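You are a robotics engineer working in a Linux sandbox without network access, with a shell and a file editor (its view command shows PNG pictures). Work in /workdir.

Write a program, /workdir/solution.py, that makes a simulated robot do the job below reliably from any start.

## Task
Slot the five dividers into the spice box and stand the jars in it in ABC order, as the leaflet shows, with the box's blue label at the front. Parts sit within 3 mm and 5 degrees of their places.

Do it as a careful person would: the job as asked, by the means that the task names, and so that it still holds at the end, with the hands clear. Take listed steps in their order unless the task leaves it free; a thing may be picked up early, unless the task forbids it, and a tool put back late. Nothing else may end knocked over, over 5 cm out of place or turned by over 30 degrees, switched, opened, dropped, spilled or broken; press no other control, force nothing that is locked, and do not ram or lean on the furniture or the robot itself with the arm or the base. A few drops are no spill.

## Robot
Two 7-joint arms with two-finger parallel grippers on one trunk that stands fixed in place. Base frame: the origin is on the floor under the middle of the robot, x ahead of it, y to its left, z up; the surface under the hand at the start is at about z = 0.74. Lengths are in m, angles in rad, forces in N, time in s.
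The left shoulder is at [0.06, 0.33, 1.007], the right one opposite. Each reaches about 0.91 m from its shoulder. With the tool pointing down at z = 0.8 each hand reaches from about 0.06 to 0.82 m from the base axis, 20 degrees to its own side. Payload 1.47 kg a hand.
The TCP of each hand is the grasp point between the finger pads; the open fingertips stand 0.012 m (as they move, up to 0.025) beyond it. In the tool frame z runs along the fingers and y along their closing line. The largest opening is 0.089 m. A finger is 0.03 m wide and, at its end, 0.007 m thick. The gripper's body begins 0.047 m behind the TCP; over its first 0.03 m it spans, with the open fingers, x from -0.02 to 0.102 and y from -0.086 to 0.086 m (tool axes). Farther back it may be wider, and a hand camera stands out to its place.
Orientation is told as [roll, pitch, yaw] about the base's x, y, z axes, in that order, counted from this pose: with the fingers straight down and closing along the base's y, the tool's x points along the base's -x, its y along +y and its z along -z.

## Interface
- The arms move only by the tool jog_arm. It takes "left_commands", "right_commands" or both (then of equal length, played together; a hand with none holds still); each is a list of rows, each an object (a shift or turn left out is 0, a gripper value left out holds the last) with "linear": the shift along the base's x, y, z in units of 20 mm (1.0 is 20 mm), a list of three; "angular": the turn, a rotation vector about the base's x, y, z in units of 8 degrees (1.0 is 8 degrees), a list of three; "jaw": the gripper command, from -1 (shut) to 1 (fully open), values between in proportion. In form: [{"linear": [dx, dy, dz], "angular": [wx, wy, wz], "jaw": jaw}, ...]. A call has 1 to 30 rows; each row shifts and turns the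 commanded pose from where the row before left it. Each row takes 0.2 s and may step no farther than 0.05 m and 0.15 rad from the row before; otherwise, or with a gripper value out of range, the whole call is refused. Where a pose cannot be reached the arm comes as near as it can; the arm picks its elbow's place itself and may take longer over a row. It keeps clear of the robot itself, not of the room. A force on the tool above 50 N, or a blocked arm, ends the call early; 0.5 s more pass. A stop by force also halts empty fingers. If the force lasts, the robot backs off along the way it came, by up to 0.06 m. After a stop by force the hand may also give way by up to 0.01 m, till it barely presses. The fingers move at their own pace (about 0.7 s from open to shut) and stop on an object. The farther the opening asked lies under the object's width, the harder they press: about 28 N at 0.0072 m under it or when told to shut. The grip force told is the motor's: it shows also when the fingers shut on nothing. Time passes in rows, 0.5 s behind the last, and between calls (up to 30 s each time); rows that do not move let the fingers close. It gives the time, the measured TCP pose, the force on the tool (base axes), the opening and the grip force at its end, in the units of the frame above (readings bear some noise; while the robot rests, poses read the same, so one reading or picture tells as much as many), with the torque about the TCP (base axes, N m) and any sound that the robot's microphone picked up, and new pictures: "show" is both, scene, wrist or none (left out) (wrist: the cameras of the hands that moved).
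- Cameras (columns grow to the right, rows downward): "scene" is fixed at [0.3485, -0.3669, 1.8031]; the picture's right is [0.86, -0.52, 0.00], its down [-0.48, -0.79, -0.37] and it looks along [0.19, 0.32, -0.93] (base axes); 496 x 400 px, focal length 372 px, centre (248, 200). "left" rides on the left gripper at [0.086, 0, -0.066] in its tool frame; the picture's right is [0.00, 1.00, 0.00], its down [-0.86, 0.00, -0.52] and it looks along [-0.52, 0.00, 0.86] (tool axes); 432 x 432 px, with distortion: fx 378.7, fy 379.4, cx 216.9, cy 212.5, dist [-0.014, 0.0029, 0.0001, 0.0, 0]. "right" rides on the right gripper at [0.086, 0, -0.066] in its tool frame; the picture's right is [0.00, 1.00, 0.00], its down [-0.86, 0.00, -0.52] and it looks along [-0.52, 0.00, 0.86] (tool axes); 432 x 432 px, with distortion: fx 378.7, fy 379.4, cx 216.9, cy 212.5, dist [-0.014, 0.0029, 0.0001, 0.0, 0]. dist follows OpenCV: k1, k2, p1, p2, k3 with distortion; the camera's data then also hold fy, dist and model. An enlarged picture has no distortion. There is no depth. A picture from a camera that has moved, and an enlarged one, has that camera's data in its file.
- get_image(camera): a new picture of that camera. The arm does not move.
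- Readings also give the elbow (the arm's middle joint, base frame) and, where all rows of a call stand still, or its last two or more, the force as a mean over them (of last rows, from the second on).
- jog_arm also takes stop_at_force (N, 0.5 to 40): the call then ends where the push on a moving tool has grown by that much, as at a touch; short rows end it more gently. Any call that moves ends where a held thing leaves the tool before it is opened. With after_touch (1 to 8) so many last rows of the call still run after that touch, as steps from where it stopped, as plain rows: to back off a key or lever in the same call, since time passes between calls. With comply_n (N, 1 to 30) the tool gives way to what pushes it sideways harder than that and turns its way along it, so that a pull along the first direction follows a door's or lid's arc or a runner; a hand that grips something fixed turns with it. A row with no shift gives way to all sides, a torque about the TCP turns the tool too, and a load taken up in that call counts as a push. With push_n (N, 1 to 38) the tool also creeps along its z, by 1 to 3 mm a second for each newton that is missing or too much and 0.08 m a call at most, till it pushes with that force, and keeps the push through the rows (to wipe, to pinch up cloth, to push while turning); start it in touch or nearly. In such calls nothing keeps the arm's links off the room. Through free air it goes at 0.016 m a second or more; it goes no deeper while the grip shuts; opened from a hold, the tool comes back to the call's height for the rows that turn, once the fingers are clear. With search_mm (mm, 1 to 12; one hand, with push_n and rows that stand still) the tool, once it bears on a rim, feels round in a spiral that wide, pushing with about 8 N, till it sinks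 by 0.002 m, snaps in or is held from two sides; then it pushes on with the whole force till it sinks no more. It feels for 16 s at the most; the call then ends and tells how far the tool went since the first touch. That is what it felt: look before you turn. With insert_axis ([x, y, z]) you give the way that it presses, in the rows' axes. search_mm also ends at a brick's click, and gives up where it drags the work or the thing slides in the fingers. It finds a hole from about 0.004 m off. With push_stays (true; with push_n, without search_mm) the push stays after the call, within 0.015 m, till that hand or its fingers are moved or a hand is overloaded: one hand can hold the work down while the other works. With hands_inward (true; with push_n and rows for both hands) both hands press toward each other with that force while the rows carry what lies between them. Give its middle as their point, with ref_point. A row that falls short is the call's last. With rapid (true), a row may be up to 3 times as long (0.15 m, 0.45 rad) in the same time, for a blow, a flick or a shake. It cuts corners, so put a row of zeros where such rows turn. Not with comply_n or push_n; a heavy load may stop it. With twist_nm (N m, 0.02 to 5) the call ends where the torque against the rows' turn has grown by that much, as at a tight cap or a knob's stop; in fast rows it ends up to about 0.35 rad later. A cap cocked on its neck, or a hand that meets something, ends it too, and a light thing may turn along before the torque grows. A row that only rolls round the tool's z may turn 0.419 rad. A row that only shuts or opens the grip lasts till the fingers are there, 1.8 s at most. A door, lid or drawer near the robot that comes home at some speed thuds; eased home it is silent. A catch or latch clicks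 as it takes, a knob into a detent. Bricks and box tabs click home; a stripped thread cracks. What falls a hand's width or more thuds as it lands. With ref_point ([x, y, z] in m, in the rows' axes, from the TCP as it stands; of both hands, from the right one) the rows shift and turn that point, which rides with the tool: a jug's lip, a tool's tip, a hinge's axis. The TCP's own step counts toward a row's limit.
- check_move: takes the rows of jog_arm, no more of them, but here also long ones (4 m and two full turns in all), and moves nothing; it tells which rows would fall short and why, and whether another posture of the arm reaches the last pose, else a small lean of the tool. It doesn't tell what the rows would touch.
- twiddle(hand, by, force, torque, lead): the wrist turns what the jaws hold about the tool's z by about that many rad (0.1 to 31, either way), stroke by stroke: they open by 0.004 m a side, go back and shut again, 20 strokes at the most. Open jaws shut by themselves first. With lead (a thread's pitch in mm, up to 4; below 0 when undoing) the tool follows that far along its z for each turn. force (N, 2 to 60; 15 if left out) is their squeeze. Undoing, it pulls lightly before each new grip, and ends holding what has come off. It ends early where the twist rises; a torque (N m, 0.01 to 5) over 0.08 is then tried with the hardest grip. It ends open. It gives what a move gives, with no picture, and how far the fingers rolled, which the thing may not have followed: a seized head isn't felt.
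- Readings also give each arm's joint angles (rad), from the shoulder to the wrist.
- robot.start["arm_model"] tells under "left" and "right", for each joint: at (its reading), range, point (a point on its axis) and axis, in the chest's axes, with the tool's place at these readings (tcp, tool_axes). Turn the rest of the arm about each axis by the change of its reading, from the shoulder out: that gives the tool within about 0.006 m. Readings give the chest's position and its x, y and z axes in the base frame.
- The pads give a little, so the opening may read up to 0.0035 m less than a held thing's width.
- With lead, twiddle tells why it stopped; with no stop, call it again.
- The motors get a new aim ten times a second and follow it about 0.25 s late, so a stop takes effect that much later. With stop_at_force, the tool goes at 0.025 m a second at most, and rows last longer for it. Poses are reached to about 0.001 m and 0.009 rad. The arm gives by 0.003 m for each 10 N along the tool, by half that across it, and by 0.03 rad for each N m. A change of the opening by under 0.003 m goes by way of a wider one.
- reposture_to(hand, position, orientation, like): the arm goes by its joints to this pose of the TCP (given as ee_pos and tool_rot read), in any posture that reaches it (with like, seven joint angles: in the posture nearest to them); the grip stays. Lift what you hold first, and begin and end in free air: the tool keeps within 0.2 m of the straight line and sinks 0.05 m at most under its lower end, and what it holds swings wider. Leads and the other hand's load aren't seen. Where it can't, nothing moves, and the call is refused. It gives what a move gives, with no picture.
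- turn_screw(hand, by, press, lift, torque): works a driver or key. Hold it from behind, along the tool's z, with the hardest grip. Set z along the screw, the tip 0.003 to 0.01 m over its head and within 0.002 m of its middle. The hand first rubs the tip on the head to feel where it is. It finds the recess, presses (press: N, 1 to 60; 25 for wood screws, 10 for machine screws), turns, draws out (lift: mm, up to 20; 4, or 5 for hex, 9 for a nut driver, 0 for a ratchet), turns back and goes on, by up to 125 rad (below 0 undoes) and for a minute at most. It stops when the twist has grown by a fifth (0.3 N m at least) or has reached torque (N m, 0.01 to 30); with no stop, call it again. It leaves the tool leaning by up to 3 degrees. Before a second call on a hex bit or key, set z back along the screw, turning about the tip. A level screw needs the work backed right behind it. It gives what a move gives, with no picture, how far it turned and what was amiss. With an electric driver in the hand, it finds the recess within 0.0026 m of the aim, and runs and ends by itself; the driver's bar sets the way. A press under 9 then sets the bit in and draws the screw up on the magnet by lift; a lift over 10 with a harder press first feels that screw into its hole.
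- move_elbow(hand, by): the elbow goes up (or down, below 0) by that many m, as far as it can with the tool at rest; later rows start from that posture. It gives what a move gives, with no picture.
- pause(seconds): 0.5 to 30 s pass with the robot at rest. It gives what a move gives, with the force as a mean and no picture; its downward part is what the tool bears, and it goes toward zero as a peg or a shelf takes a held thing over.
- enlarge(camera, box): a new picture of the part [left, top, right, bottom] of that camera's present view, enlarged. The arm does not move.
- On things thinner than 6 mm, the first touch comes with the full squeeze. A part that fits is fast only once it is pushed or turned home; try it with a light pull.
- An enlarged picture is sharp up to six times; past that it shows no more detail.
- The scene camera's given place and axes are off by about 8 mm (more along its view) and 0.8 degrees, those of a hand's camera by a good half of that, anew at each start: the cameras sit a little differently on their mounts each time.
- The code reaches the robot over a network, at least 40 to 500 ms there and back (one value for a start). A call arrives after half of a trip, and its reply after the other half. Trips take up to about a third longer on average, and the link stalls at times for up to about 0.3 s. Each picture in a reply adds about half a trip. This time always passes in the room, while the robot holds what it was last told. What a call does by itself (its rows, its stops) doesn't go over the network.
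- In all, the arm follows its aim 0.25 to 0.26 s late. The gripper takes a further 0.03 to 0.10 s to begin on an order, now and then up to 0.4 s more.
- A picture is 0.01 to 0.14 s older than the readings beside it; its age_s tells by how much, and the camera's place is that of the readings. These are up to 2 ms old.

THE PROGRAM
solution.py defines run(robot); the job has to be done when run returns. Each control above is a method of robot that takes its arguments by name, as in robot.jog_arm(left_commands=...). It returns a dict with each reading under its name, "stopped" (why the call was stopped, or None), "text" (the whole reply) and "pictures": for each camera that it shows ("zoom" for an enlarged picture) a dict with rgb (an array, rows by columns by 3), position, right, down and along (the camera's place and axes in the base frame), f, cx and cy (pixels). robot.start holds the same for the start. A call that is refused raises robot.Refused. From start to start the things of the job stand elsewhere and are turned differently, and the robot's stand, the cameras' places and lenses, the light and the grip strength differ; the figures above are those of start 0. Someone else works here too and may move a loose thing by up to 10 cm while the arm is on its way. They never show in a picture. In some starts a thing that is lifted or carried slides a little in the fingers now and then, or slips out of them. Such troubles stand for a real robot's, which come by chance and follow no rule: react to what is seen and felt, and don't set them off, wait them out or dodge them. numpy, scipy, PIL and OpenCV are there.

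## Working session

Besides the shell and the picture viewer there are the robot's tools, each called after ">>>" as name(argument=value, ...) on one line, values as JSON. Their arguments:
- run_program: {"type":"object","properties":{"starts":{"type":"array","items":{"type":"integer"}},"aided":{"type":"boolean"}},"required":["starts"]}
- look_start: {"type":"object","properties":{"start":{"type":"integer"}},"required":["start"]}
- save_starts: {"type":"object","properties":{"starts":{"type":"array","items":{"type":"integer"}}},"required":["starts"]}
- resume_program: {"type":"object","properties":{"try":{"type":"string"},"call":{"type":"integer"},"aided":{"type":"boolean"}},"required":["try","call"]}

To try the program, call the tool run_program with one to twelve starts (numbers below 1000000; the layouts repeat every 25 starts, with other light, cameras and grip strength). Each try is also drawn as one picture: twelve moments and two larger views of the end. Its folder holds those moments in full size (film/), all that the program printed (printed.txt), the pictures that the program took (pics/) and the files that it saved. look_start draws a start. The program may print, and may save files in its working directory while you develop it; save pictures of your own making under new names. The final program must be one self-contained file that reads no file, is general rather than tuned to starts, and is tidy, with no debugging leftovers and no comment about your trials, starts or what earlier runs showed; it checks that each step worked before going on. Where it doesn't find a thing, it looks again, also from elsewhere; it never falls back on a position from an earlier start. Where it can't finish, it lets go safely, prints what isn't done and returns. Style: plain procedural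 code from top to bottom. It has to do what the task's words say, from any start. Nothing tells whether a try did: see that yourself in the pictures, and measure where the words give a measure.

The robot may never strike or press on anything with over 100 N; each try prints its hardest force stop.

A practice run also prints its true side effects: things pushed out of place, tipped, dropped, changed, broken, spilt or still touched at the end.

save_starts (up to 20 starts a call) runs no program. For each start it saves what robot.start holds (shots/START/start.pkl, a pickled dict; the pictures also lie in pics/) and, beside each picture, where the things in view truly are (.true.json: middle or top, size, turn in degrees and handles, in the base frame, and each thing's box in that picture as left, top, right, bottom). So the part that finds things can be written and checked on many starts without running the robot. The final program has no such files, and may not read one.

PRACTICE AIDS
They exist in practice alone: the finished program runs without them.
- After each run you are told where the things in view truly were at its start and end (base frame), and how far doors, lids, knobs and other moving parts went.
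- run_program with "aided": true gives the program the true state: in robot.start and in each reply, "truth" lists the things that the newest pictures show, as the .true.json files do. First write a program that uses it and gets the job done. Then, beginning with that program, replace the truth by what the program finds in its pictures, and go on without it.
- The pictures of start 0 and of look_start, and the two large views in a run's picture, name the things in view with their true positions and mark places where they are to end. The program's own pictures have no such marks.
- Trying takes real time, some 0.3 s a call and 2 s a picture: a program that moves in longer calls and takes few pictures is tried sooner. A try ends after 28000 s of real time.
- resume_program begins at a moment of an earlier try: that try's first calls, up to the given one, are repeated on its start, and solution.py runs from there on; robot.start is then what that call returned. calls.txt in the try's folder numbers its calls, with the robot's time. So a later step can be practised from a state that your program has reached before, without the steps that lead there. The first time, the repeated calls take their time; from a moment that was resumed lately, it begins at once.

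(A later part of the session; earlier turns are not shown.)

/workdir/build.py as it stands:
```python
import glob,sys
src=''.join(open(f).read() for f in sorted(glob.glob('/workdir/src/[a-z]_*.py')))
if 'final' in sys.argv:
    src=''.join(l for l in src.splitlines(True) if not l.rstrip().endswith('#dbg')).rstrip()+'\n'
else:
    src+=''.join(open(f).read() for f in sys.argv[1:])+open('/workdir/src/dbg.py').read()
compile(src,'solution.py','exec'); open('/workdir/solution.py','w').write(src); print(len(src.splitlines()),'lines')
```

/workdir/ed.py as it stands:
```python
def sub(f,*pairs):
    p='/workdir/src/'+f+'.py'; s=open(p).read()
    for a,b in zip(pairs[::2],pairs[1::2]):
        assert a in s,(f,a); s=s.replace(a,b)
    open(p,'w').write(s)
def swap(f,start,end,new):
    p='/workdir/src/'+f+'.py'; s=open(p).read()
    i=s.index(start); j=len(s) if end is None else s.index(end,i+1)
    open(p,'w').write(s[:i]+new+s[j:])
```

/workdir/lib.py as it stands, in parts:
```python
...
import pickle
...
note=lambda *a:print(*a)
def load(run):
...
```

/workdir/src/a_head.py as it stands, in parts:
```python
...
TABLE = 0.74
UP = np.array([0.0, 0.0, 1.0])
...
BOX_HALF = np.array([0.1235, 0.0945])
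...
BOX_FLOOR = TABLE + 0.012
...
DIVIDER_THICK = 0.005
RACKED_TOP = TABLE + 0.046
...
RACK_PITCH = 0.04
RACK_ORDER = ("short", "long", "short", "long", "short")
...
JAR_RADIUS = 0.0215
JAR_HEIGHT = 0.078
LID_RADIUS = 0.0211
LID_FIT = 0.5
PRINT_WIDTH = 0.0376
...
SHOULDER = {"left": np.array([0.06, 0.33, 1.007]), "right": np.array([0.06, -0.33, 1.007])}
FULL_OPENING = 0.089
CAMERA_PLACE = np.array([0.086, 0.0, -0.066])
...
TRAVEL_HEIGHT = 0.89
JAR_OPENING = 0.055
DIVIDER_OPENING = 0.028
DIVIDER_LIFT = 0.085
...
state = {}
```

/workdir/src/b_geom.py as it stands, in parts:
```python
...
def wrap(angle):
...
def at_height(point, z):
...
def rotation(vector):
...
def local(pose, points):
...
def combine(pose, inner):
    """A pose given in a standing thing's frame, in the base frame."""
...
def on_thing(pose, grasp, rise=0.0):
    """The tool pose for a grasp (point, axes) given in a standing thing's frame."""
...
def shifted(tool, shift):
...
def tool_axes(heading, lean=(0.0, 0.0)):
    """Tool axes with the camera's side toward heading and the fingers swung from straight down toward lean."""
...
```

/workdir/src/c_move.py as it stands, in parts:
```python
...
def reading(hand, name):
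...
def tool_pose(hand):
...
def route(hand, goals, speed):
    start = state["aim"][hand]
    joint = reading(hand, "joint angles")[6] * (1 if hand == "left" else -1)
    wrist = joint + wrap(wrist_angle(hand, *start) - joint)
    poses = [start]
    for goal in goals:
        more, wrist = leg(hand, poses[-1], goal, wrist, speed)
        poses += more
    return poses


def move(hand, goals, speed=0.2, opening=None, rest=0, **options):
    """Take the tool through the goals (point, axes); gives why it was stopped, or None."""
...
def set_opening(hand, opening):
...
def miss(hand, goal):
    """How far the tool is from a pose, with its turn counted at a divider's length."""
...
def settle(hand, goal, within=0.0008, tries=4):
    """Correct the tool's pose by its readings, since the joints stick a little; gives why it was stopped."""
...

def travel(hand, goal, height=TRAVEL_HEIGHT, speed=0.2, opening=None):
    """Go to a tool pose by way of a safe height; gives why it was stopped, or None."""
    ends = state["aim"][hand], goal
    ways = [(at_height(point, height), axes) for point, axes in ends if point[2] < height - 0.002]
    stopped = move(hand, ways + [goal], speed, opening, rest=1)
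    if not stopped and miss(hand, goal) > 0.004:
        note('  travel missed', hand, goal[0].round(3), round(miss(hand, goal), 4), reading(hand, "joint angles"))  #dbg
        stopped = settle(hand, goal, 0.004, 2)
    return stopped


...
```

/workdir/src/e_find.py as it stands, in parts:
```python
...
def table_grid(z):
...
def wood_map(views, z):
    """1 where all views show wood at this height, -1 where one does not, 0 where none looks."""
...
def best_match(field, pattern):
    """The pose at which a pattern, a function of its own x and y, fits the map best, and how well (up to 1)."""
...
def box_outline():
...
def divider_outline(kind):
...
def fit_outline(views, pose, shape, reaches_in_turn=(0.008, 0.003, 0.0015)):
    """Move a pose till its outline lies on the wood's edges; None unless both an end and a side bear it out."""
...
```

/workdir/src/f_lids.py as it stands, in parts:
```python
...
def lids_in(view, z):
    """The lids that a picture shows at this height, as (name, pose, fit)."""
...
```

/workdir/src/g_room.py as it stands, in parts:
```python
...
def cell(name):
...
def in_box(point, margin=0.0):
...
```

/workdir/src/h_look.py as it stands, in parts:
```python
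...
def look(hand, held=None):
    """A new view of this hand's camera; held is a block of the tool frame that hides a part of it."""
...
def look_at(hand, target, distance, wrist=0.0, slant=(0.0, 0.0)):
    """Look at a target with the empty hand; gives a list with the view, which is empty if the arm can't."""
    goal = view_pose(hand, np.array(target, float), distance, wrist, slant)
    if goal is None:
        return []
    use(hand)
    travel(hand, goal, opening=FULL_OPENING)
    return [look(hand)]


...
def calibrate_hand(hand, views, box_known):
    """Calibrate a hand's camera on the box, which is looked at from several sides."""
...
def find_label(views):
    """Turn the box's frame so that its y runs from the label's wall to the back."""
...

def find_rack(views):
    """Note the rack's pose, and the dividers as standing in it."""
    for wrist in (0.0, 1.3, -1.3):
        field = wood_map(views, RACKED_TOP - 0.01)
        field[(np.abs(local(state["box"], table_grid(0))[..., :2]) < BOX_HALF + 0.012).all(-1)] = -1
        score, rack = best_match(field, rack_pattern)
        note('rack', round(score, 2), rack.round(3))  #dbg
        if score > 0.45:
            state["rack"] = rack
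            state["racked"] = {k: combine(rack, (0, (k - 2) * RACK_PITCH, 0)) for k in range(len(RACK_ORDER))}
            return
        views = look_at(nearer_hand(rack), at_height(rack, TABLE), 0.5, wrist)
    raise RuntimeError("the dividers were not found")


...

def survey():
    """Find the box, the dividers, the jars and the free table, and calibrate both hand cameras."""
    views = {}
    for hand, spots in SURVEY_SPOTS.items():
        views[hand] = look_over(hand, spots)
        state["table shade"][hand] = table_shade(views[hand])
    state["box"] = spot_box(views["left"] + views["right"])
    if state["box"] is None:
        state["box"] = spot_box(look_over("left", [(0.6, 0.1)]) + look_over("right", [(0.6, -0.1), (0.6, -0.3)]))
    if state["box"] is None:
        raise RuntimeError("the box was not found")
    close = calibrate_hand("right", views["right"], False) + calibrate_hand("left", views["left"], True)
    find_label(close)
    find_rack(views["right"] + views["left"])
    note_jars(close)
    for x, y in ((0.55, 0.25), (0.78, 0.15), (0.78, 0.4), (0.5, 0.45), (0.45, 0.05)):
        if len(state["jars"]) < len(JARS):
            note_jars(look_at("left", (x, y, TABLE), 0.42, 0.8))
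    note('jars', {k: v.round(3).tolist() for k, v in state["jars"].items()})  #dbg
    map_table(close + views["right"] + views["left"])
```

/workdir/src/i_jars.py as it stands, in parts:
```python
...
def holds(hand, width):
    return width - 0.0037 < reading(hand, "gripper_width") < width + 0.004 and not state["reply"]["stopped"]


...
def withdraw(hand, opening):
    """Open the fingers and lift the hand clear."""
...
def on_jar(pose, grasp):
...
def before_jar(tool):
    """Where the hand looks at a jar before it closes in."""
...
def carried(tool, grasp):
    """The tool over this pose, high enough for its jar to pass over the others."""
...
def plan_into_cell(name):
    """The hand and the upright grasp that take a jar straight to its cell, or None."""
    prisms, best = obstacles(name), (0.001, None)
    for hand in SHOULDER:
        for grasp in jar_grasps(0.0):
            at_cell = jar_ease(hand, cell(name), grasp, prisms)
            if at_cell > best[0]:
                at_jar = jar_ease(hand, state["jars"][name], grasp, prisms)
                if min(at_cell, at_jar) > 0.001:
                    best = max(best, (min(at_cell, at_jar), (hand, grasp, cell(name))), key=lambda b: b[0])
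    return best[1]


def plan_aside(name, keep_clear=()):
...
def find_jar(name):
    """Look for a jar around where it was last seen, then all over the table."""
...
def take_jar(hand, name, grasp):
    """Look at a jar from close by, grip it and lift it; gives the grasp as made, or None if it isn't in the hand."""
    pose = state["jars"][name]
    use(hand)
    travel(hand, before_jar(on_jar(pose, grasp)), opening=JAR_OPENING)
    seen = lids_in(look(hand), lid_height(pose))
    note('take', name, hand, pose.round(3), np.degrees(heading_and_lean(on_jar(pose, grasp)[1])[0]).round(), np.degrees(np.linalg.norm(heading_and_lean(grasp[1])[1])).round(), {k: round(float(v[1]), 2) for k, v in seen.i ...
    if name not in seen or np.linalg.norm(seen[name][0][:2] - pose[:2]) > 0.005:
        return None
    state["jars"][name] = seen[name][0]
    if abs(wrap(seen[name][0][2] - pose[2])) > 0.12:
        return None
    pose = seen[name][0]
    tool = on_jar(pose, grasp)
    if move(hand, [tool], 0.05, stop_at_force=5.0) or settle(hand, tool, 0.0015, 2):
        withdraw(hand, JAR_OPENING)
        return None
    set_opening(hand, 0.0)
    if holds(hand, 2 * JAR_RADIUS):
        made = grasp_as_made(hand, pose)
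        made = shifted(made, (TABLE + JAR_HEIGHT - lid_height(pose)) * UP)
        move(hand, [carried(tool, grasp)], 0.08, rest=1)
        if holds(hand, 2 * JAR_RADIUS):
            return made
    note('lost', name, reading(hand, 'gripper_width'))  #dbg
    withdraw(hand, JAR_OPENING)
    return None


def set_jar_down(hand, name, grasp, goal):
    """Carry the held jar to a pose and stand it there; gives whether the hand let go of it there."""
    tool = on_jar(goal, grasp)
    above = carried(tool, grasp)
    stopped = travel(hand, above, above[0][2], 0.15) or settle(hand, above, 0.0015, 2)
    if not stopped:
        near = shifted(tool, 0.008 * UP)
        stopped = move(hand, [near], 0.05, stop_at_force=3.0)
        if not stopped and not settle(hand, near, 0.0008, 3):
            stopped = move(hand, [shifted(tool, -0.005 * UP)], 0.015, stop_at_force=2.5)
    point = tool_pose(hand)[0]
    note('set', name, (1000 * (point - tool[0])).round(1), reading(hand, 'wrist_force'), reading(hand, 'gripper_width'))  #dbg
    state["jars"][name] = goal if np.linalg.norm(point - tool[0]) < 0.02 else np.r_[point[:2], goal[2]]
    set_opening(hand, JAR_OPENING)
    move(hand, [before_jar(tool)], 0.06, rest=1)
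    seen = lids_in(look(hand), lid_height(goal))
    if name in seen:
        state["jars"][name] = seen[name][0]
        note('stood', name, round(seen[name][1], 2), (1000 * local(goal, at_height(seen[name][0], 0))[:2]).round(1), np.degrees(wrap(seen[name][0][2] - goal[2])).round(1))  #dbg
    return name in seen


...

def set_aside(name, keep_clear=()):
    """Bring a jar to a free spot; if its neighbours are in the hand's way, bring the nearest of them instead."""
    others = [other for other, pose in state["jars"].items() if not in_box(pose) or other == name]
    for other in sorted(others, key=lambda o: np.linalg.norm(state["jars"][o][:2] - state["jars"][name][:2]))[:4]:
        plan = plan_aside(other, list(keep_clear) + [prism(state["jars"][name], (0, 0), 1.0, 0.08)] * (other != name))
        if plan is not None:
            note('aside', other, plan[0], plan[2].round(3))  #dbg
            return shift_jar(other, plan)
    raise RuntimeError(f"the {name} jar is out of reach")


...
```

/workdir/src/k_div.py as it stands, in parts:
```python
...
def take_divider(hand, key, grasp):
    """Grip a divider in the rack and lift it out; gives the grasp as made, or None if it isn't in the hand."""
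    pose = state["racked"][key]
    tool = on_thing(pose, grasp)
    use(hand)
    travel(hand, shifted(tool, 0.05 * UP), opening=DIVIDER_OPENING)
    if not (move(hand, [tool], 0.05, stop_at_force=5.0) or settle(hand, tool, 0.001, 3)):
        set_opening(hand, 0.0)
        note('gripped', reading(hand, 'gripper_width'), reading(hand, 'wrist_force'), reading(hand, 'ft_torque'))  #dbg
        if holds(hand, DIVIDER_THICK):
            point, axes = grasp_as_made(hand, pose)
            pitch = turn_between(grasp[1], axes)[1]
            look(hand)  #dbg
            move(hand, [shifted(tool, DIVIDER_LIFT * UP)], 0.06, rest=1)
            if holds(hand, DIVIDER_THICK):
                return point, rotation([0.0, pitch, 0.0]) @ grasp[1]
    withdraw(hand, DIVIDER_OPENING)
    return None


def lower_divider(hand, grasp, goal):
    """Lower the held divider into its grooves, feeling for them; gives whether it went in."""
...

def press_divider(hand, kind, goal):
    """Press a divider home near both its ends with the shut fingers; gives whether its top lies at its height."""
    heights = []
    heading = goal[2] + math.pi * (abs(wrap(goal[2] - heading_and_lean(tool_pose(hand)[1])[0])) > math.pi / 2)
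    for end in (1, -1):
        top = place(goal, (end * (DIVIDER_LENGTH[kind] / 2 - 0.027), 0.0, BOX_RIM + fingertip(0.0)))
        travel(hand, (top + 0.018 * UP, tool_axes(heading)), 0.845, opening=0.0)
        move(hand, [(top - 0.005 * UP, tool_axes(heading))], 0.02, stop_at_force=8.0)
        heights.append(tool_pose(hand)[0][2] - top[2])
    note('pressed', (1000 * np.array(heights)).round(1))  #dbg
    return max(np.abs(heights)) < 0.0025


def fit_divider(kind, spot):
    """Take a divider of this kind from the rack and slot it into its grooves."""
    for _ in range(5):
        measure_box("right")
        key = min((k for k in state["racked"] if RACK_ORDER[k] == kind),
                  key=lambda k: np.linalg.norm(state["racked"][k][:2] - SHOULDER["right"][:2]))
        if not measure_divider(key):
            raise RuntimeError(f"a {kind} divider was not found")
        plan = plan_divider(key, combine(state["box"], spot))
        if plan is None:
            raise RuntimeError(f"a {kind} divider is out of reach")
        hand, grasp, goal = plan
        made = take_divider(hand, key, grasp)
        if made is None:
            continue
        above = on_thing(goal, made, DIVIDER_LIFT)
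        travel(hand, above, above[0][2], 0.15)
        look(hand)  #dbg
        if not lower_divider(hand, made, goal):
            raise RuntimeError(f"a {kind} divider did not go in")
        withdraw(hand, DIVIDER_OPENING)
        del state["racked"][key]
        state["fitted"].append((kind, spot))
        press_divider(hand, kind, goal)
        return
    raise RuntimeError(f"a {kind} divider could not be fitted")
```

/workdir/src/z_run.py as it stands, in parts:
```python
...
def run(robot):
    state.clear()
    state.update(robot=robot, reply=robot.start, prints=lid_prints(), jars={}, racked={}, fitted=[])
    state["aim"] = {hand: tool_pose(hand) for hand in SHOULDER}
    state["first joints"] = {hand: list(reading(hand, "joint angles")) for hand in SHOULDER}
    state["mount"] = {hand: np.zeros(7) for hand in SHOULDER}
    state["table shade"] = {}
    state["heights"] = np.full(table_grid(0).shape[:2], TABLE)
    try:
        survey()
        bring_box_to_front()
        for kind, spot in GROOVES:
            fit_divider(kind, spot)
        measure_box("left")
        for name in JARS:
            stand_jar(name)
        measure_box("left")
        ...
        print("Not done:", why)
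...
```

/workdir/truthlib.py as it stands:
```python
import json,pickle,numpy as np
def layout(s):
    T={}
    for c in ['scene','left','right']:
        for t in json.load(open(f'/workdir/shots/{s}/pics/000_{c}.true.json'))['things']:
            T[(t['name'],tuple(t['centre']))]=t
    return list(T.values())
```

View /workdir/start0/pics/000_scene.png

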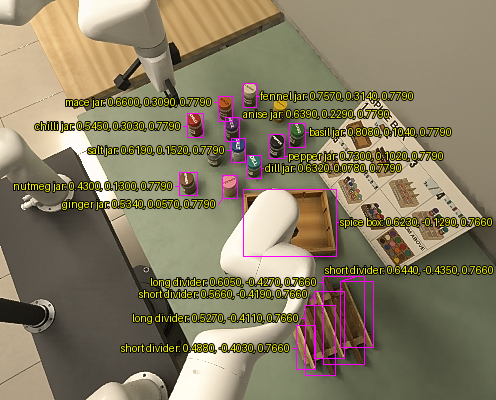

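View /workdir/runs/016_start1/film.png

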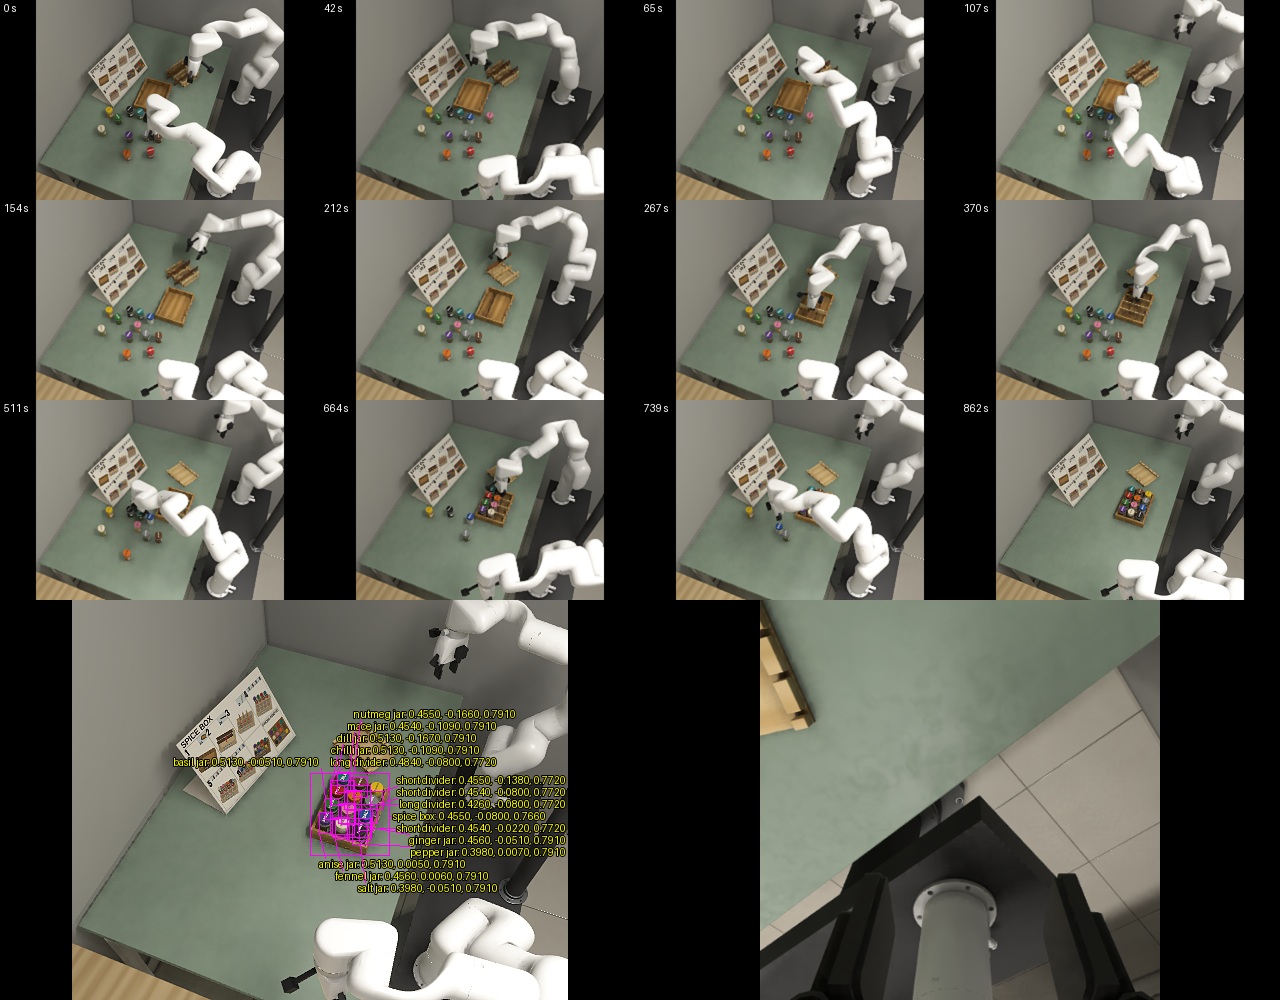

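```bash
cd /workdir && cat runs/016_start1/printed.txt | head -30; python - <<'E'
import pickle,numpy as np
np.set_printoptions(suppress=True,linewidth=200,precision=2)
for r in ('016_start0','016_start1','016_start2'):
    d=pickle.load(open(f'runs/{r}/log.pkl','rb'))
    print(r)
    for i,v in enumerate(d['views']):
        if i%3==0: print(i,v['hand'],v['tag'][:24],np.round(v['tool'][0],2),np.array(v['q']))
st=pickle.load(open('shots/1/start.pkl','rb'))
print(st['arm_model'])
E
nproc
```

```text
016_start0
0 left look_at<look_over [0.48 0.33 1.2 ] [ 0.42 -0.6  -0.28  2.09 -0.26  1.09  0.2 ]
3 right look_at<look_over [ 0.49 -0.07  1.2 ] [ 0.75 -0.31 -0.16  1.9  -0.08  1.01  0.06]
6 right look_at<calibrate_hand [ 0.62 -0.19  1.  ] [ 0.48  0.41 -0.27  1.41  0.02  1.37  1.9 ]
9 left look_at<calibrate_hand [ 0.56 -0.14  1.  ] [ 0.93  0.6  -0.33  1.2   0.35  1.17 -1.66]
12 right look_at<measure_box [ 0.39 -0.13  1.01] [-0.18 -0.87  0.65  2.68  0.82  0.78 -0.61]
15 right take_divider<fit_divider [ 0.53 -0.41  0.79] [-0.14  0.3  -0.03  2.22  0.02  0.62 -1.56]
18 right look_at<measure_divider [ 0.6  -0.47  0.95] [ 0.13  0.5  -0.76  1.59  0.84  1.49 -2.17]
21 right look_at<measure_box [ 0.39 -0.13  1.01] [ 0.97 -0.73 -0.41  2.7  -0.51  0.63  0.37]
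24 right fit_divider<run [ 0.43 -0.05  0.88] [ 2.59 -0.3  -1.89  2.19 -0.37  0.89  0.93]
27 right take_divider<fit_divider [ 0.57 -0.42  0.79] [ 1.83 -1.18 -1.73  1.96 -1.26  1.28 -0.8 ]
30 right look_at<measure_divider [ 0.64 -0.48  0.96] [ 1.89 -1.4  -1.38  1.38 -0.93  1.58 -1.15]
33 left look_at<measure_box [ 0.4  -0.08  1.01] [ 2.44  0.93 -1.89  2.19  1.26  1.02 -0.81]
36 left take_jar<shift_jar [0.59 0.27 0.86] [ 1.2   0.87 -1.36  1.88  0.92  1.21 -1.03]
39 left set_jar_down<shift_jar [0.66 0.2  0.86] [ 1.43  1.34 -1.49  1.81  1.13  0.96  0.48]
42 left take_jar<shift_jar [0.54 0.3  0.86] [ 1.28  0.69 -1.38  2.08  0.78  1.07 -1.48]
45 left set_jar_down<shift_jar [ 0.48 -0.2   0.88] [ 1.39  1.07 -1.04  1.04  0.88  1.43 -0.52]
48 right take_jar<shift_jar [0.53 0.06 0.86] [ 3.06 -0.95 -1.99  1.48 -0.88  1.3   2.04]
51 left set_jar_down<shift_jar [ 0.44 -0.11  0.9 ] [ 3.06 -1.22 -1.54  1.58 -1.23  1.59  0.73]
54 left look_at<find_jar [0.48 0.33 1.06] [ 1.57 -1.42 -0.84  2.4  -1.35  1.59  0.92]
57 left look_at<find_jar [ 0.49 -0.03  1.06] [ 2.52 -1.21 -1.13  1.99 -1.44  1.42  0.81]
016_start1
0 left look_at<look_over [0.48 0.33 1.2 ] [ 0.39 -0.58 -0.26  2.09 -0.24  1.08  0.18]
3 right look_at<look_over [ 0.49 -0.07  1.2 ] [ 0.21 -0.32  0.27  1.9   0.13  1.01 -0.1 ]
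6 right look_at<calibrate_hand [ 0.61 -0.17  1.01] [ 0.08  0.37  0.29  1.45 -0.19  1.37  2.03]
9 left look_at<calibrate_hand [ 0.55 -0.12  1.  ] [ 0.91  0.52 -0.3   1.31  0.32  1.12 -1.67]
12 right look_at<find_label [ 0.45 -0.14  0.99] [ 0.21 -0.23  0.09  2.27  0.42  1.01 -2.44]
15 left set_jar_down<shift_jar [0.62 0.16 0.86] [ 2.55 -0.93 -1.9   1.63 -0.92  1.27  0.18]
18 right look_at<measure_divider [ 0.45 -0.4   0.95] [ 0.72 -0.56 -1.06  2.45  0.07  0.89 -1.44]
21 right look_at<measure_box [ 0.42 -0.1   1.01] [ 0.87 -0.55 -0.3   2.61 -0.3   0.53  0.23]
24 right fit_divider<run [ 0.43 -0.08  0.88] [ 2.31 -0.33 -1.66  2.27 -0.43  0.89 -0.64]
27 right take_divider<fit_divider [ 0.43 -0.34  0.79] [ 1.54 -0.92 -1.61  2.5  -1.17  1.04 -0.31]
30 right look_at<measure_divider [ 0.49 -0.42  0.95] [ 1.28 -1.45 -1.26  2.24 -0.94  1.3  -0.69]
33 right look_at<measure_box [ 0.42 -0.1   1.01] [ 1.7  -0.96 -0.94  2.52 -1.12  0.96  0.79]
36 right fit_divider<run [ 0.45 -0.14  0.87] [ 2.15 -0.92 -1.49  2.22 -0.98  1.25  1.16]
39 left set_jar_down<shift_jar [0.51 0.01 0.88] [ 2.77 -0.87 -1.84  1.75 -0.88  1.25 -0.67]
42 left take_jar<shift_jar [0.68 0.22 0.87] [ 2.68 -0.88 -2.17  1.41 -0.74  1.23  0.47]
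45 left set_jar_down<shift_jar [ 0.51 -0.11  0.88] [ 1.17  0.71 -0.57  1.4   0.4   1.15  1.58]
48 left take_jar<shift_jar [0.8  0.26 0.86] [ 0.31  0.93 -0.39  1.08  0.35  0.93 -0.06]
51 left set_jar_down<shift_jar [0.46 0.01 0.88] [ 0.96  0.25 -0.29  2.02  0.09  0.89  0.1 ]
54 left take_jar<shift_jar [0.6  0.36 0.86] [ 0.23  0.37 -0.31  1.89  0.13  0.91 -2.45]
57 right set_jar_down<shift_jar [ 0.45 -0.17  0.88] [ 0.61 -0.02 -0.22  2.34 -0.01  0.82 -0.38]
60 right take_jar<shift_jar [0.57 0.08 0.87] [ 0.63  0.72  0.07  1.3  -0.05  1.12  0.03]
63 left look_at<find_jar [0.58 0.17 1.06] [ 0.63 -0.17 -0.32  2.17 -0.1   0.59  0.07]
66 left take_jar<shift_jar [0.55 0.2  0.86] [ 0.47  0.25 -0.23  2.05  0.07  0.85 -1.85]
69 left set_jar_down<shift_jar [0.66 0.16 0.86] [ 1.23  0.79 -0.99  1.78  0.23  0.68  1.08]
72 left set_jar_down<shift_jar [ 0.4  -0.17  0.88] [ 1.41  0.59 -0.55  1.58  0.34  1.07 -0.02]
016_start2
0 left look_at<look_over [0.48 0.33 1.2 ] [-0.04 -0.56  0.03  2.1   0.02  1.06 -0.02]
3 right look_at<look_over [ 0.49 -0.07  1.2 ] [ 0.28 -0.32  0.21  1.9   0.1   1.01 -0.07]
6 right look_at<calibrate_hand [ 0.67 -0.18  1.01] [ 0.12  0.35  0.19  1.55 -0.23  1.04  1.62]
9 left look_at<calibrate_hand [ 0.61 -0.13  1.  ] [ 0.51  0.54  0.24  1.41 -0.12  0.74 -0.97]
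12 right look_at<find_label [ 0.52 -0.17  0.99] [-0.12 -0.03  0.27  2.07  0.49  1.04 -2.53]
15 right look_at<measure_box [ 0.42 -0.1   1.01] [ 0.23 -0.55  0.33  2.61  0.35  0.53 -0.26]
18 right fit_divider<run [ 0.48 -0.08  0.87] [ 0.93  0.2  -0.41  2.09  0.09  0.86 -1.11]
21 right take_divider<fit_divider [ 0.69 -0.44  0.79] [ 2.44 -0.93 -2.38  1.42 -0.68  1.06 -0.97]
24 right look_at<measure_divider [ 0.56 -0.43  0.96] [ 1.49 -1.23 -1.42  1.96 -0.78  1.21 -0.9 ]
27 right look_at<measure_box [ 0.42 -0.1   1.01] [ 1.62 -0.89 -0.9   2.53 -1.05  0.89  0.75]
30 right fit_divider<run [ 0.46 -0.08  0.88] [ 2.37 -0.82 -1.6   2.12 -0.91  1.19  1.2 ]
33 right take_divider<fit_divider [ 0.72 -0.46  0.79] [ 2.34 -1.39 -1.77  1.11 -1.32  1.48 -0.89]
36 left take_jar<shift_jar [0.68 0.24 0.87] [ 0.55  0.71 -0.56  1.44  0.4   1.11 -0.37]
39 left set_jar_down<shift_jar [0.66 0.19 0.86] [ 0.66  0.5  -0.49  1.82  0.45  0.66 -0.49]
42 left take_jar<shift_jar [0.61 0.32 0.86] [ 0.68  0.5  -0.76  1.84  0.41  0.97  0.55]
45 left set_jar_down<shift_jar [ 0.51 -0.16  0.88] [ 0.99  0.81 -0.27  1.14  0.21  1.21 -0.32]
48 left take_jar<shift_jar [0.68 0.18 0.86] [ 0.72  0.8  -0.71  1.37  0.53  1.17  0.45]
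51 left set_jar_down<shift_jar [ 0.45 -0.05  0.88] [ 1.22  0.39 -0.51  1.85  0.23  0.96 -0.17]
54 left take_jar<shift_jar [0.76 0.32 0.87] [ 0.23  1.   -0.45  0.89  0.39  1.33 -1.28]
57 left look_at<find_jar [0.72 0.32 1.06] [ 0.77  0.32 -0.86  1.7   0.4   0.71 -0.25]
60 left take_jar<shift_jar [0.76 0.32 0.87] [ 0.22  0.99 -0.44  0.89  0.38  1.33 -1.28]
63 left look_at<find_jar [0.72 0.32 1.06] [ 0.77  0.32 -0.86  1.71  0.4   0.7  -0.26]
66 left take_jar<shift_jar [0.76 0.32 0.87] [ 0.22  1.   -0.43  0.88  0.37  1.33 -1.28]
69 left look_at<find_jar [0.72 0.32 1.06] [ 0.77  0.32 -0.86  1.7   0.39  0.71 -0.25]
{'left': {'at': [1.21754, -0.45064, -0.89832, 2.10958, -0.35779, 1.33954, -2.68501], 'range': [[-3.05433, 3.05433], [-2.02458, 2.05949], [-3.05433, 3.05433], [-0.05236, 3.15905], [-3.05433, 3.05433], [-1.65806, 3.10669], [-3.05433, 3.05433]], 'point': [[0.06, 0.33, 0.0], [0.06, 0.33, 0.0], [0.0159, 0.4497, 0.2638], [0.0646, 0.4363, 0.278], [0.3907, 0.3064, 0.2702], [0.3907, 0.3064, 0.2702], [0.459, 0.2729, 0.1732]], 'axis': [[0.0, 0.0, -1.0], [0.9383, 0.3459, 0.0], [0.1507, -0.4086, -0.9002], [0.3409, 0.8762, -0.3407], [-0.8738, 0.4291, 0.229], [0.4408, 0.8976, 0.0002], [-0.0003, -0.0001, 1.0]], 'slides': [False, False, False, False, False, False, False], 'tcp': [0.459, 0.2729, 0.0234], 'tool_axes': [[-1.0, -0.0001, -0.0003], [-0.0001, 1.0, 0.0001], [0.0003, 0.0001, -1.0]]}, 'right': {'at': [0.90548, -0.30142, -0.23632, 1.97362, -0.06999, 1.46171, -2.45463], 'range': [[-3.05433, 3.05433], [-2.02458, 2.05949], [-3.05433, 3.05433], [-0.05236, 3.15905], [-3.05433, 3.05433], [-1.65806, 3.10669], [-3.05433, 3.05433]], 'point': [[0.06, -0.33, 0.0], [0.06, -0.33, 0.0], [0.0063, -0.3984, 0.2798], [0.0461, -0.3677, 0.2949], [0.3192, -0.1506, 0.3345], [0.3192, -0.1506, 0.3345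], [0.378, -0.1024, 0.2375]], 'axis': [[0.0, 0.0, 1.0], [-0.7868, 0.6173, 0.0], [-0.1832, -0.2335, 0.9549], [-0.6268, 0.776, 0.0695], [0.7685, 0.6305, -0.1089], [-0.6343, 0.7731, 0.0], [0.0, 0.0, -1.0]], 'slides': [False, False, False, False, False, False, False], 'tcp': [0.378, -0.1024, 0.0877], 'tool_axes': [[-1.0, 0.0, 0.0], [0.0, 1.0, 0.0], [0.0, 0.0, -1.0]]}}
2
```

```bash
cd /workdir && cat > /tmp/p1.py <<'E'
from ed import *
sub('a_head','LID_FIT = 0.5','LID_FIT = 0.56',
 'FULL_OPENING = 0.089','SIDE = {"left": 1, "right": -1}\nPLAIN_POSTURE = [0.18, -0.4, 0.0, 2.1, 0.0, 0.9, 0.0]\nFULL_OPENING = 0.089')
sub('c_move','reading(hand, "joint angles")[6] * (1 if hand == "left" else -1)','reading(hand, "joint angles")[6] * SIDE[hand]')
swap('c_move','def travel(',None,'''def by_way_of(hand, goal, height):
    ends = state["aim"][hand], goal
    return [(at_height(point, height), axes) for point, axes in ends if point[2] < height - 0.002] + [goal]


def straighten(hand):
    """Bring the arm back to its plain posture, from which the elbow drifts with every move."""
    note('  straighten', hand, reading(hand, "joint angles"))  #dbg
    goal = np.array([0.5, 0.25 * SIDE[hand], 1.05]), tool_axes(0.0)
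    if not move(hand, by_way_of(hand, goal, 0.93), rest=1):
        state["reply"] = state["robot"].reposture_to(hand=hand, position=goal[0].tolist(),
                                                     orientation=[0.0, 0.0, math.pi], like=PLAIN_POSTURE)
        state["aim"][hand] = tool_pose(hand)
    note('  straightened', hand, reading(hand, "joint angles"))  #dbg
    return state["reply"]["stopped"]


def travel(hand, goal, height=TRAVEL_HEIGHT, speed=0.2, opening=None, within=0.006):
    """Go to a tool pose by way of a safe height; gives why the tool did not get there, or None."""
    for again in (False, True):
        if again and straighten(hand) or move(hand, by_way_of(hand, goal, height), speed, opening, rest=1):
            return state["reply"]["stopped"]
        if miss(hand, goal) < within or not settle(hand, goal, within, 2) and miss(hand, goal) < within:
            return None
        note('  travel missed', hand, goal[0].round(3), round(miss(hand, goal), 4), reading(hand, "joint angles"))  #dbg
    return "out of reach"


def park(hand):
    goal = np.array([0.3, 0.55 * SIDE[hand], 1.05]), tool_axes(0.7 * SIDE[hand])
    if miss(hand, goal) > 0.05:
        travel(hand, goal, 0.95, within=0.05)


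def use(hand):
    """Get the other arm out of this one's way, and this one into a posture with room in its joints."""
    park("right" if hand == "left" else "left")
    joints = reading(hand, "joint angles")
    if abs(joints[2]) > 1.0 or abs(joints[4]) > 1.3 or joints[5] < 0:
        straighten(hand)


''')
sub('h_look','travel(hand, goal, opening=FULL_OPENING)','travel(hand, goal, opening=FULL_OPENING, within=0.03)')
swap('h_look','def find_rack','def survey','''def spot_rack(views):
    """The rack's rough pose in these views."""
    field = wood_map(views, RACKED_TOP - 0.01)
    field[(np.abs(local(state["box"], table_grid(0))[..., :2]) < BOX_HALF + 0.012).all(-1)] = -1
    score, rack = best_match(field, rack_pattern)
    note('rack', round(score, 2), rack.round(3))  #dbg
    return rack


def find_rack(guess):
    """Look at the rack from above and note its pose, which the two long dividers in it give."""
    for wrist in (0.0, 1.3, -1.3, 0.6):
        views = look_at("right", at_height(guess, RACKED_TOP), 0.42, wrist)
        guess = spot_rack(views) if views else guess
        ends = [fit_outline(views, combine(guess, (0, y, 0)), divider_outline("long")) if views else None
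                for y in (-RACK_PITCH, RACK_PITCH)]
        if ends[0] is not None and ends[1] is not None:
            state["rack"] = rack = np.mean(ends, 0)
            note('rack found', rack.round(4), (1000 * (ends[1] - ends[0])).round(1))  #dbg
            state["racked"] = {k: combine(rack, (0, (k - 2) * RACK_PITCH, 0)) for k in range(len(RACK_ORDER))}
            return
    raise RuntimeError("the dividers were not found")


def note_jars(views):
    """Note the jars that these views show standing on the table or in the box; gives their names."""
    best = {}
    for view, floor in itertools.product(views, (TABLE, BOX_FLOOR)):
        for name, (pose, fit) in lids_in(view, floor + JAR_HEIGHT).items():
            if fit > best.get(name, 0) and in_box(pose) == (floor == BOX_FLOOR):
                best[name], state["jars"][name] = fit, pose
    return set(best)


''')
sub('h_look','''    close = calibrate_hand("right", views["right"], False) + calibrate_hand("left", views["left"], True)
    find_label(close)
    find_rack(views["right"] + views["left"])
''','''    close = calibrate_hand("right", views["right"], False)
    find_rack(spot_rack(views["right"] + views["left"]))
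    close += calibrate_hand("left", views["left"], True)
    find_label(close)
''')
sub('i_jars','''                if min(at_cell, at_jar) > 0.001:
                    best = max(best, (min(at_cell, at_jar), (hand, grasp, cell(name))), key=lambda b: b[0])
    return best[1]''','''                best = max(best, (min(at_cell, at_jar), (hand, grasp, cell(name))), key=lambda b: b[0])
        if best[0] > 0.004:
            break
    return best[1]''',
'''    travel(hand, before_jar(on_jar(pose, grasp)), opening=JAR_OPENING)
''','''    if travel(hand, before_jar(on_jar(pose, grasp)), opening=JAR_OPENING):
        return None
''')
swap('i_jars','def set_jar_down','def set_aside','''def lower_jar(hand, grasp, goal):
    """Carry the held jar over a pose and lower it till it touches; gives whether it stands on the floor there."""
    tool = on_jar(goal, grasp)
    above, near = carried(tool, grasp), shifted(tool, 0.008 * UP)
    if travel(hand, above, above[0][2], 0.15) or settle(hand, above, 0.0015, 2):
        return False
    look(hand)  #dbg
    if not (move(hand, [near], 0.05, stop_at_force=3.0) or settle(hand, near, 0.0008, 3)):
        move(hand, [shifted(tool, -0.005 * UP)], 0.015, stop_at_force=2.5)
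    note('set', (1000 * (tool_pose(hand)[0] - tool[0])).round(1), reading(hand, 'wrist_force'), reading(hand, 'gripper_width'))  #dbg
    return tool_pose(hand)[0][2] < tool[0][2] + 0.02


def set_jar_down(hand, name, grasp, goal):
    """Stand the held jar at a pose, or else back where it came from; gives whether it is seen standing after."""
    for spot in (goal, state["jars"][name]):
        down = lower_jar(hand, grasp, spot)
        if not holds(hand, 2 * JAR_RADIUS):
            break
        if down:
            state["jars"][name] = spot
            set_opening(hand, JAR_OPENING)
            move(hand, [before_jar(on_jar(spot, grasp))], 0.06, rest=1)
            seen = note_jars([look(hand)])
            note('stood', name, name in seen, (1000 * local(spot, at_height(state["jars"][name], 0))[:2]).round(1), np.degrees(wrap(state["jars"][name][2] - spot[2])).round(1))  #dbg
            return name in seen
    note('LOST in carry', name, reading(hand, 'gripper_width'), tool_pose(hand)[0])  #dbg
    withdraw(hand, JAR_OPENING)
    return False


def shift_jar(name, plan):
    hand, grasp, goal = plan
    made = take_jar(hand, name, grasp)
    if made is None or not set_jar_down(hand, name, made, goal):
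        find_jar(name)


''')
sub('i_jars',''' < width + 0.004 and not state["reply"]["stopped"]''',''' < width + 0.004''',
"note('lost', name, reading(hand, 'gripper_width'))","note('LOST', name, reading(hand, 'gripper_width'), tool_pose(hand)[0] - tool[0])")
sub('j_box','''    travel(hand, shifted(tool, 0.05 * UP), opening=DIVIDER_OPENING)
''','''    travel(hand, shifted(tool, 0.07 * UP), opening=DIVIDER_OPENING)
    note('box at hover', (lambda p: p is not None and (1000 * (p - state["box"])).round(1))(fit_outline([look(hand)], state["box"], box_outline())))  #dbg
''')
sub('k_div','''    travel(hand, shifted(tool, 0.05 * UP), opening=DIVIDER_OPENING)
''','''    travel(hand, shifted(tool, 0.07 * UP), opening=DIVIDER_OPENING)
    note('divider at hover', (lambda p: p is not None and (1000 * (p - pose)).round(1))(fit_outline([look(hand)], pose, divider_outline(RACK_ORDER[key]))))  #dbg
''','''                return point, rotation([0.0, pitch, 0.0]) @ grasp[1]
''','''                return point, rotation([0.0, pitch, 0.0]) @ grasp[1]
    note('LOST divider', reading(hand, 'gripper_width'), tool_pose(hand)[0] - tool[0])  #dbg
''','''        if not lower_divider(hand, made, goal):
            raise RuntimeError(f"a {kind} divider did not go in")
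''','''        if not lower_divider(hand, made, goal):
            note('NOT IN', reading(hand, 'gripper_width'), tool_pose(hand)[0])  #dbg
            if holds(hand, DIVIDER_THICK):
                rack_divider(hand, key, made)
            withdraw(hand, DIVIDER_OPENING)
            continue
''','''def press_divider(''','''def rack_divider(hand, key, grasp):
    """Put the held divider back where it stood in the rack."""
    tool = on_thing(state["racked"][key], grasp)
    above = shifted(tool, DIVIDER_LIFT * UP)
    if not (travel(hand, above, above[0][2], 0.15) or move(hand, [shifted(tool, 0.045 * UP)], 0.05, rest=1)):
        settle(hand, shifted(tool, 0.045 * UP), 0.0005, 5)
        move(hand, [shifted(tool, -0.003 * UP)], 0.02, stop_at_force=3.0)
    note('racked', (1000 * (tool_pose(hand)[0] - tool[0])).round(1))  #dbg


def press_divider(''')
sub('z_run','''    state["first joints"] = {hand: list(reading(hand, "joint angles")) for hand in SHOULDER}
''','')
E
python /tmp/p1.py 2>&1 || PYTHONPATH=/workdir python /tmp/p1.py; python build.py; python t10.py
```

```text
1386 lines
3 0 [np.float64(0.636), np.float64(0.64), np.float64(0.645)] 0.0105
3 0.25 [np.float64(0.606), np.float64(0.609), np.float64(0.613)] 0.0105
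3 0.45 [np.float64(0.587), np.float64(0.588), np.float64(0.592)] 0.0099
3 0.6 [np.float64(0.576), np.float64(0.576), np.float64(0.578)] 0.0066
4 0 [np.float64(0.671), np.float64(0.675), np.float64(0.68)] 0.0105
4 0.25 [np.float64(0.642), np.float64(0.645), np.float64(0.649)] 0.0105
4 0.45 [np.float64(0.624), np.float64(0.625), np.float64(0.628)] 0.0099
4 0.6 [np.float64(0.613), np.float64(0.613), np.float64(0.616)] 0.0066
12 fennel [ 0.914       0.333      -0.10471976] left 45 [[0.623, 0.619, 0.19, 0.023], [0.623, 0.62, 0.2, 0.023]]
12 fennel [ 0.914       0.333      -0.10471976] left 58 [[0.609, 0.596, -0.19, 0.008], [0.609, 0.597, -0.18, 0.01]]
12 fennel [ 0.914       0.333      -0.10471976] left 66 [[0.609, 0.591, -0.38, 0.005], [0.609, 0.591, -0.37, 0.008]]
12 fennel [ 0.914       0.333      -0.10471976] right 45 [[0.848, 0.845, 0.48, 0.011], [0.852, 0.849, 0.5, 0.02]]
12 fennel [ 0.914       0.333      -0.10471976] right 58 [[0.832, 0.822, 0.18, -0.008], [0.834, 0.826, 0.21, 0.012]]
12 fennel [ 0.914       0.333      -0.10471976] right 66 [[0.831, 0.817, -0.0, -0.009], [0.831, 0.819, 0.03, 0.009]]
4 pepper [ 0.876      -0.04        3.01941961] left 45 [[0.664, 0.66, 0.45, 0.023], [0.667, 0.663, 0.48, 0.023]]
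4 pepper [ 0.876      -0.04        3.01941961] left 58 [[0.65, 0.637, 0.14, 0.008], [0.651, 0.64, 0.17, 0.012]]
4 pepper [ 0.876      -0.04        3.01941961] left 66 [[0.649, 0.634, -0.02, -0.002], [0.65, 0.636, 0.01, 0.0]]
4 pepper [ 0.876      -0.04        3.01941961] right 45 [[0.634, 0.63, 0.25, 0.023], [0.636, 0.633, 0.29, 0.023]]
4 pepper [ 0.876      -0.04        3.01941961] right 58 [[0.62, 0.607, -0.14, 0.012], [0.622, 0.61, -0.11, 0.012]]
4 pepper [ 0.876      -0.04        3.01941961] right 66 [[0.62, 0.604, -0.3, -0.003], [0.621, 0.607, -0.26, -0.003]]
```

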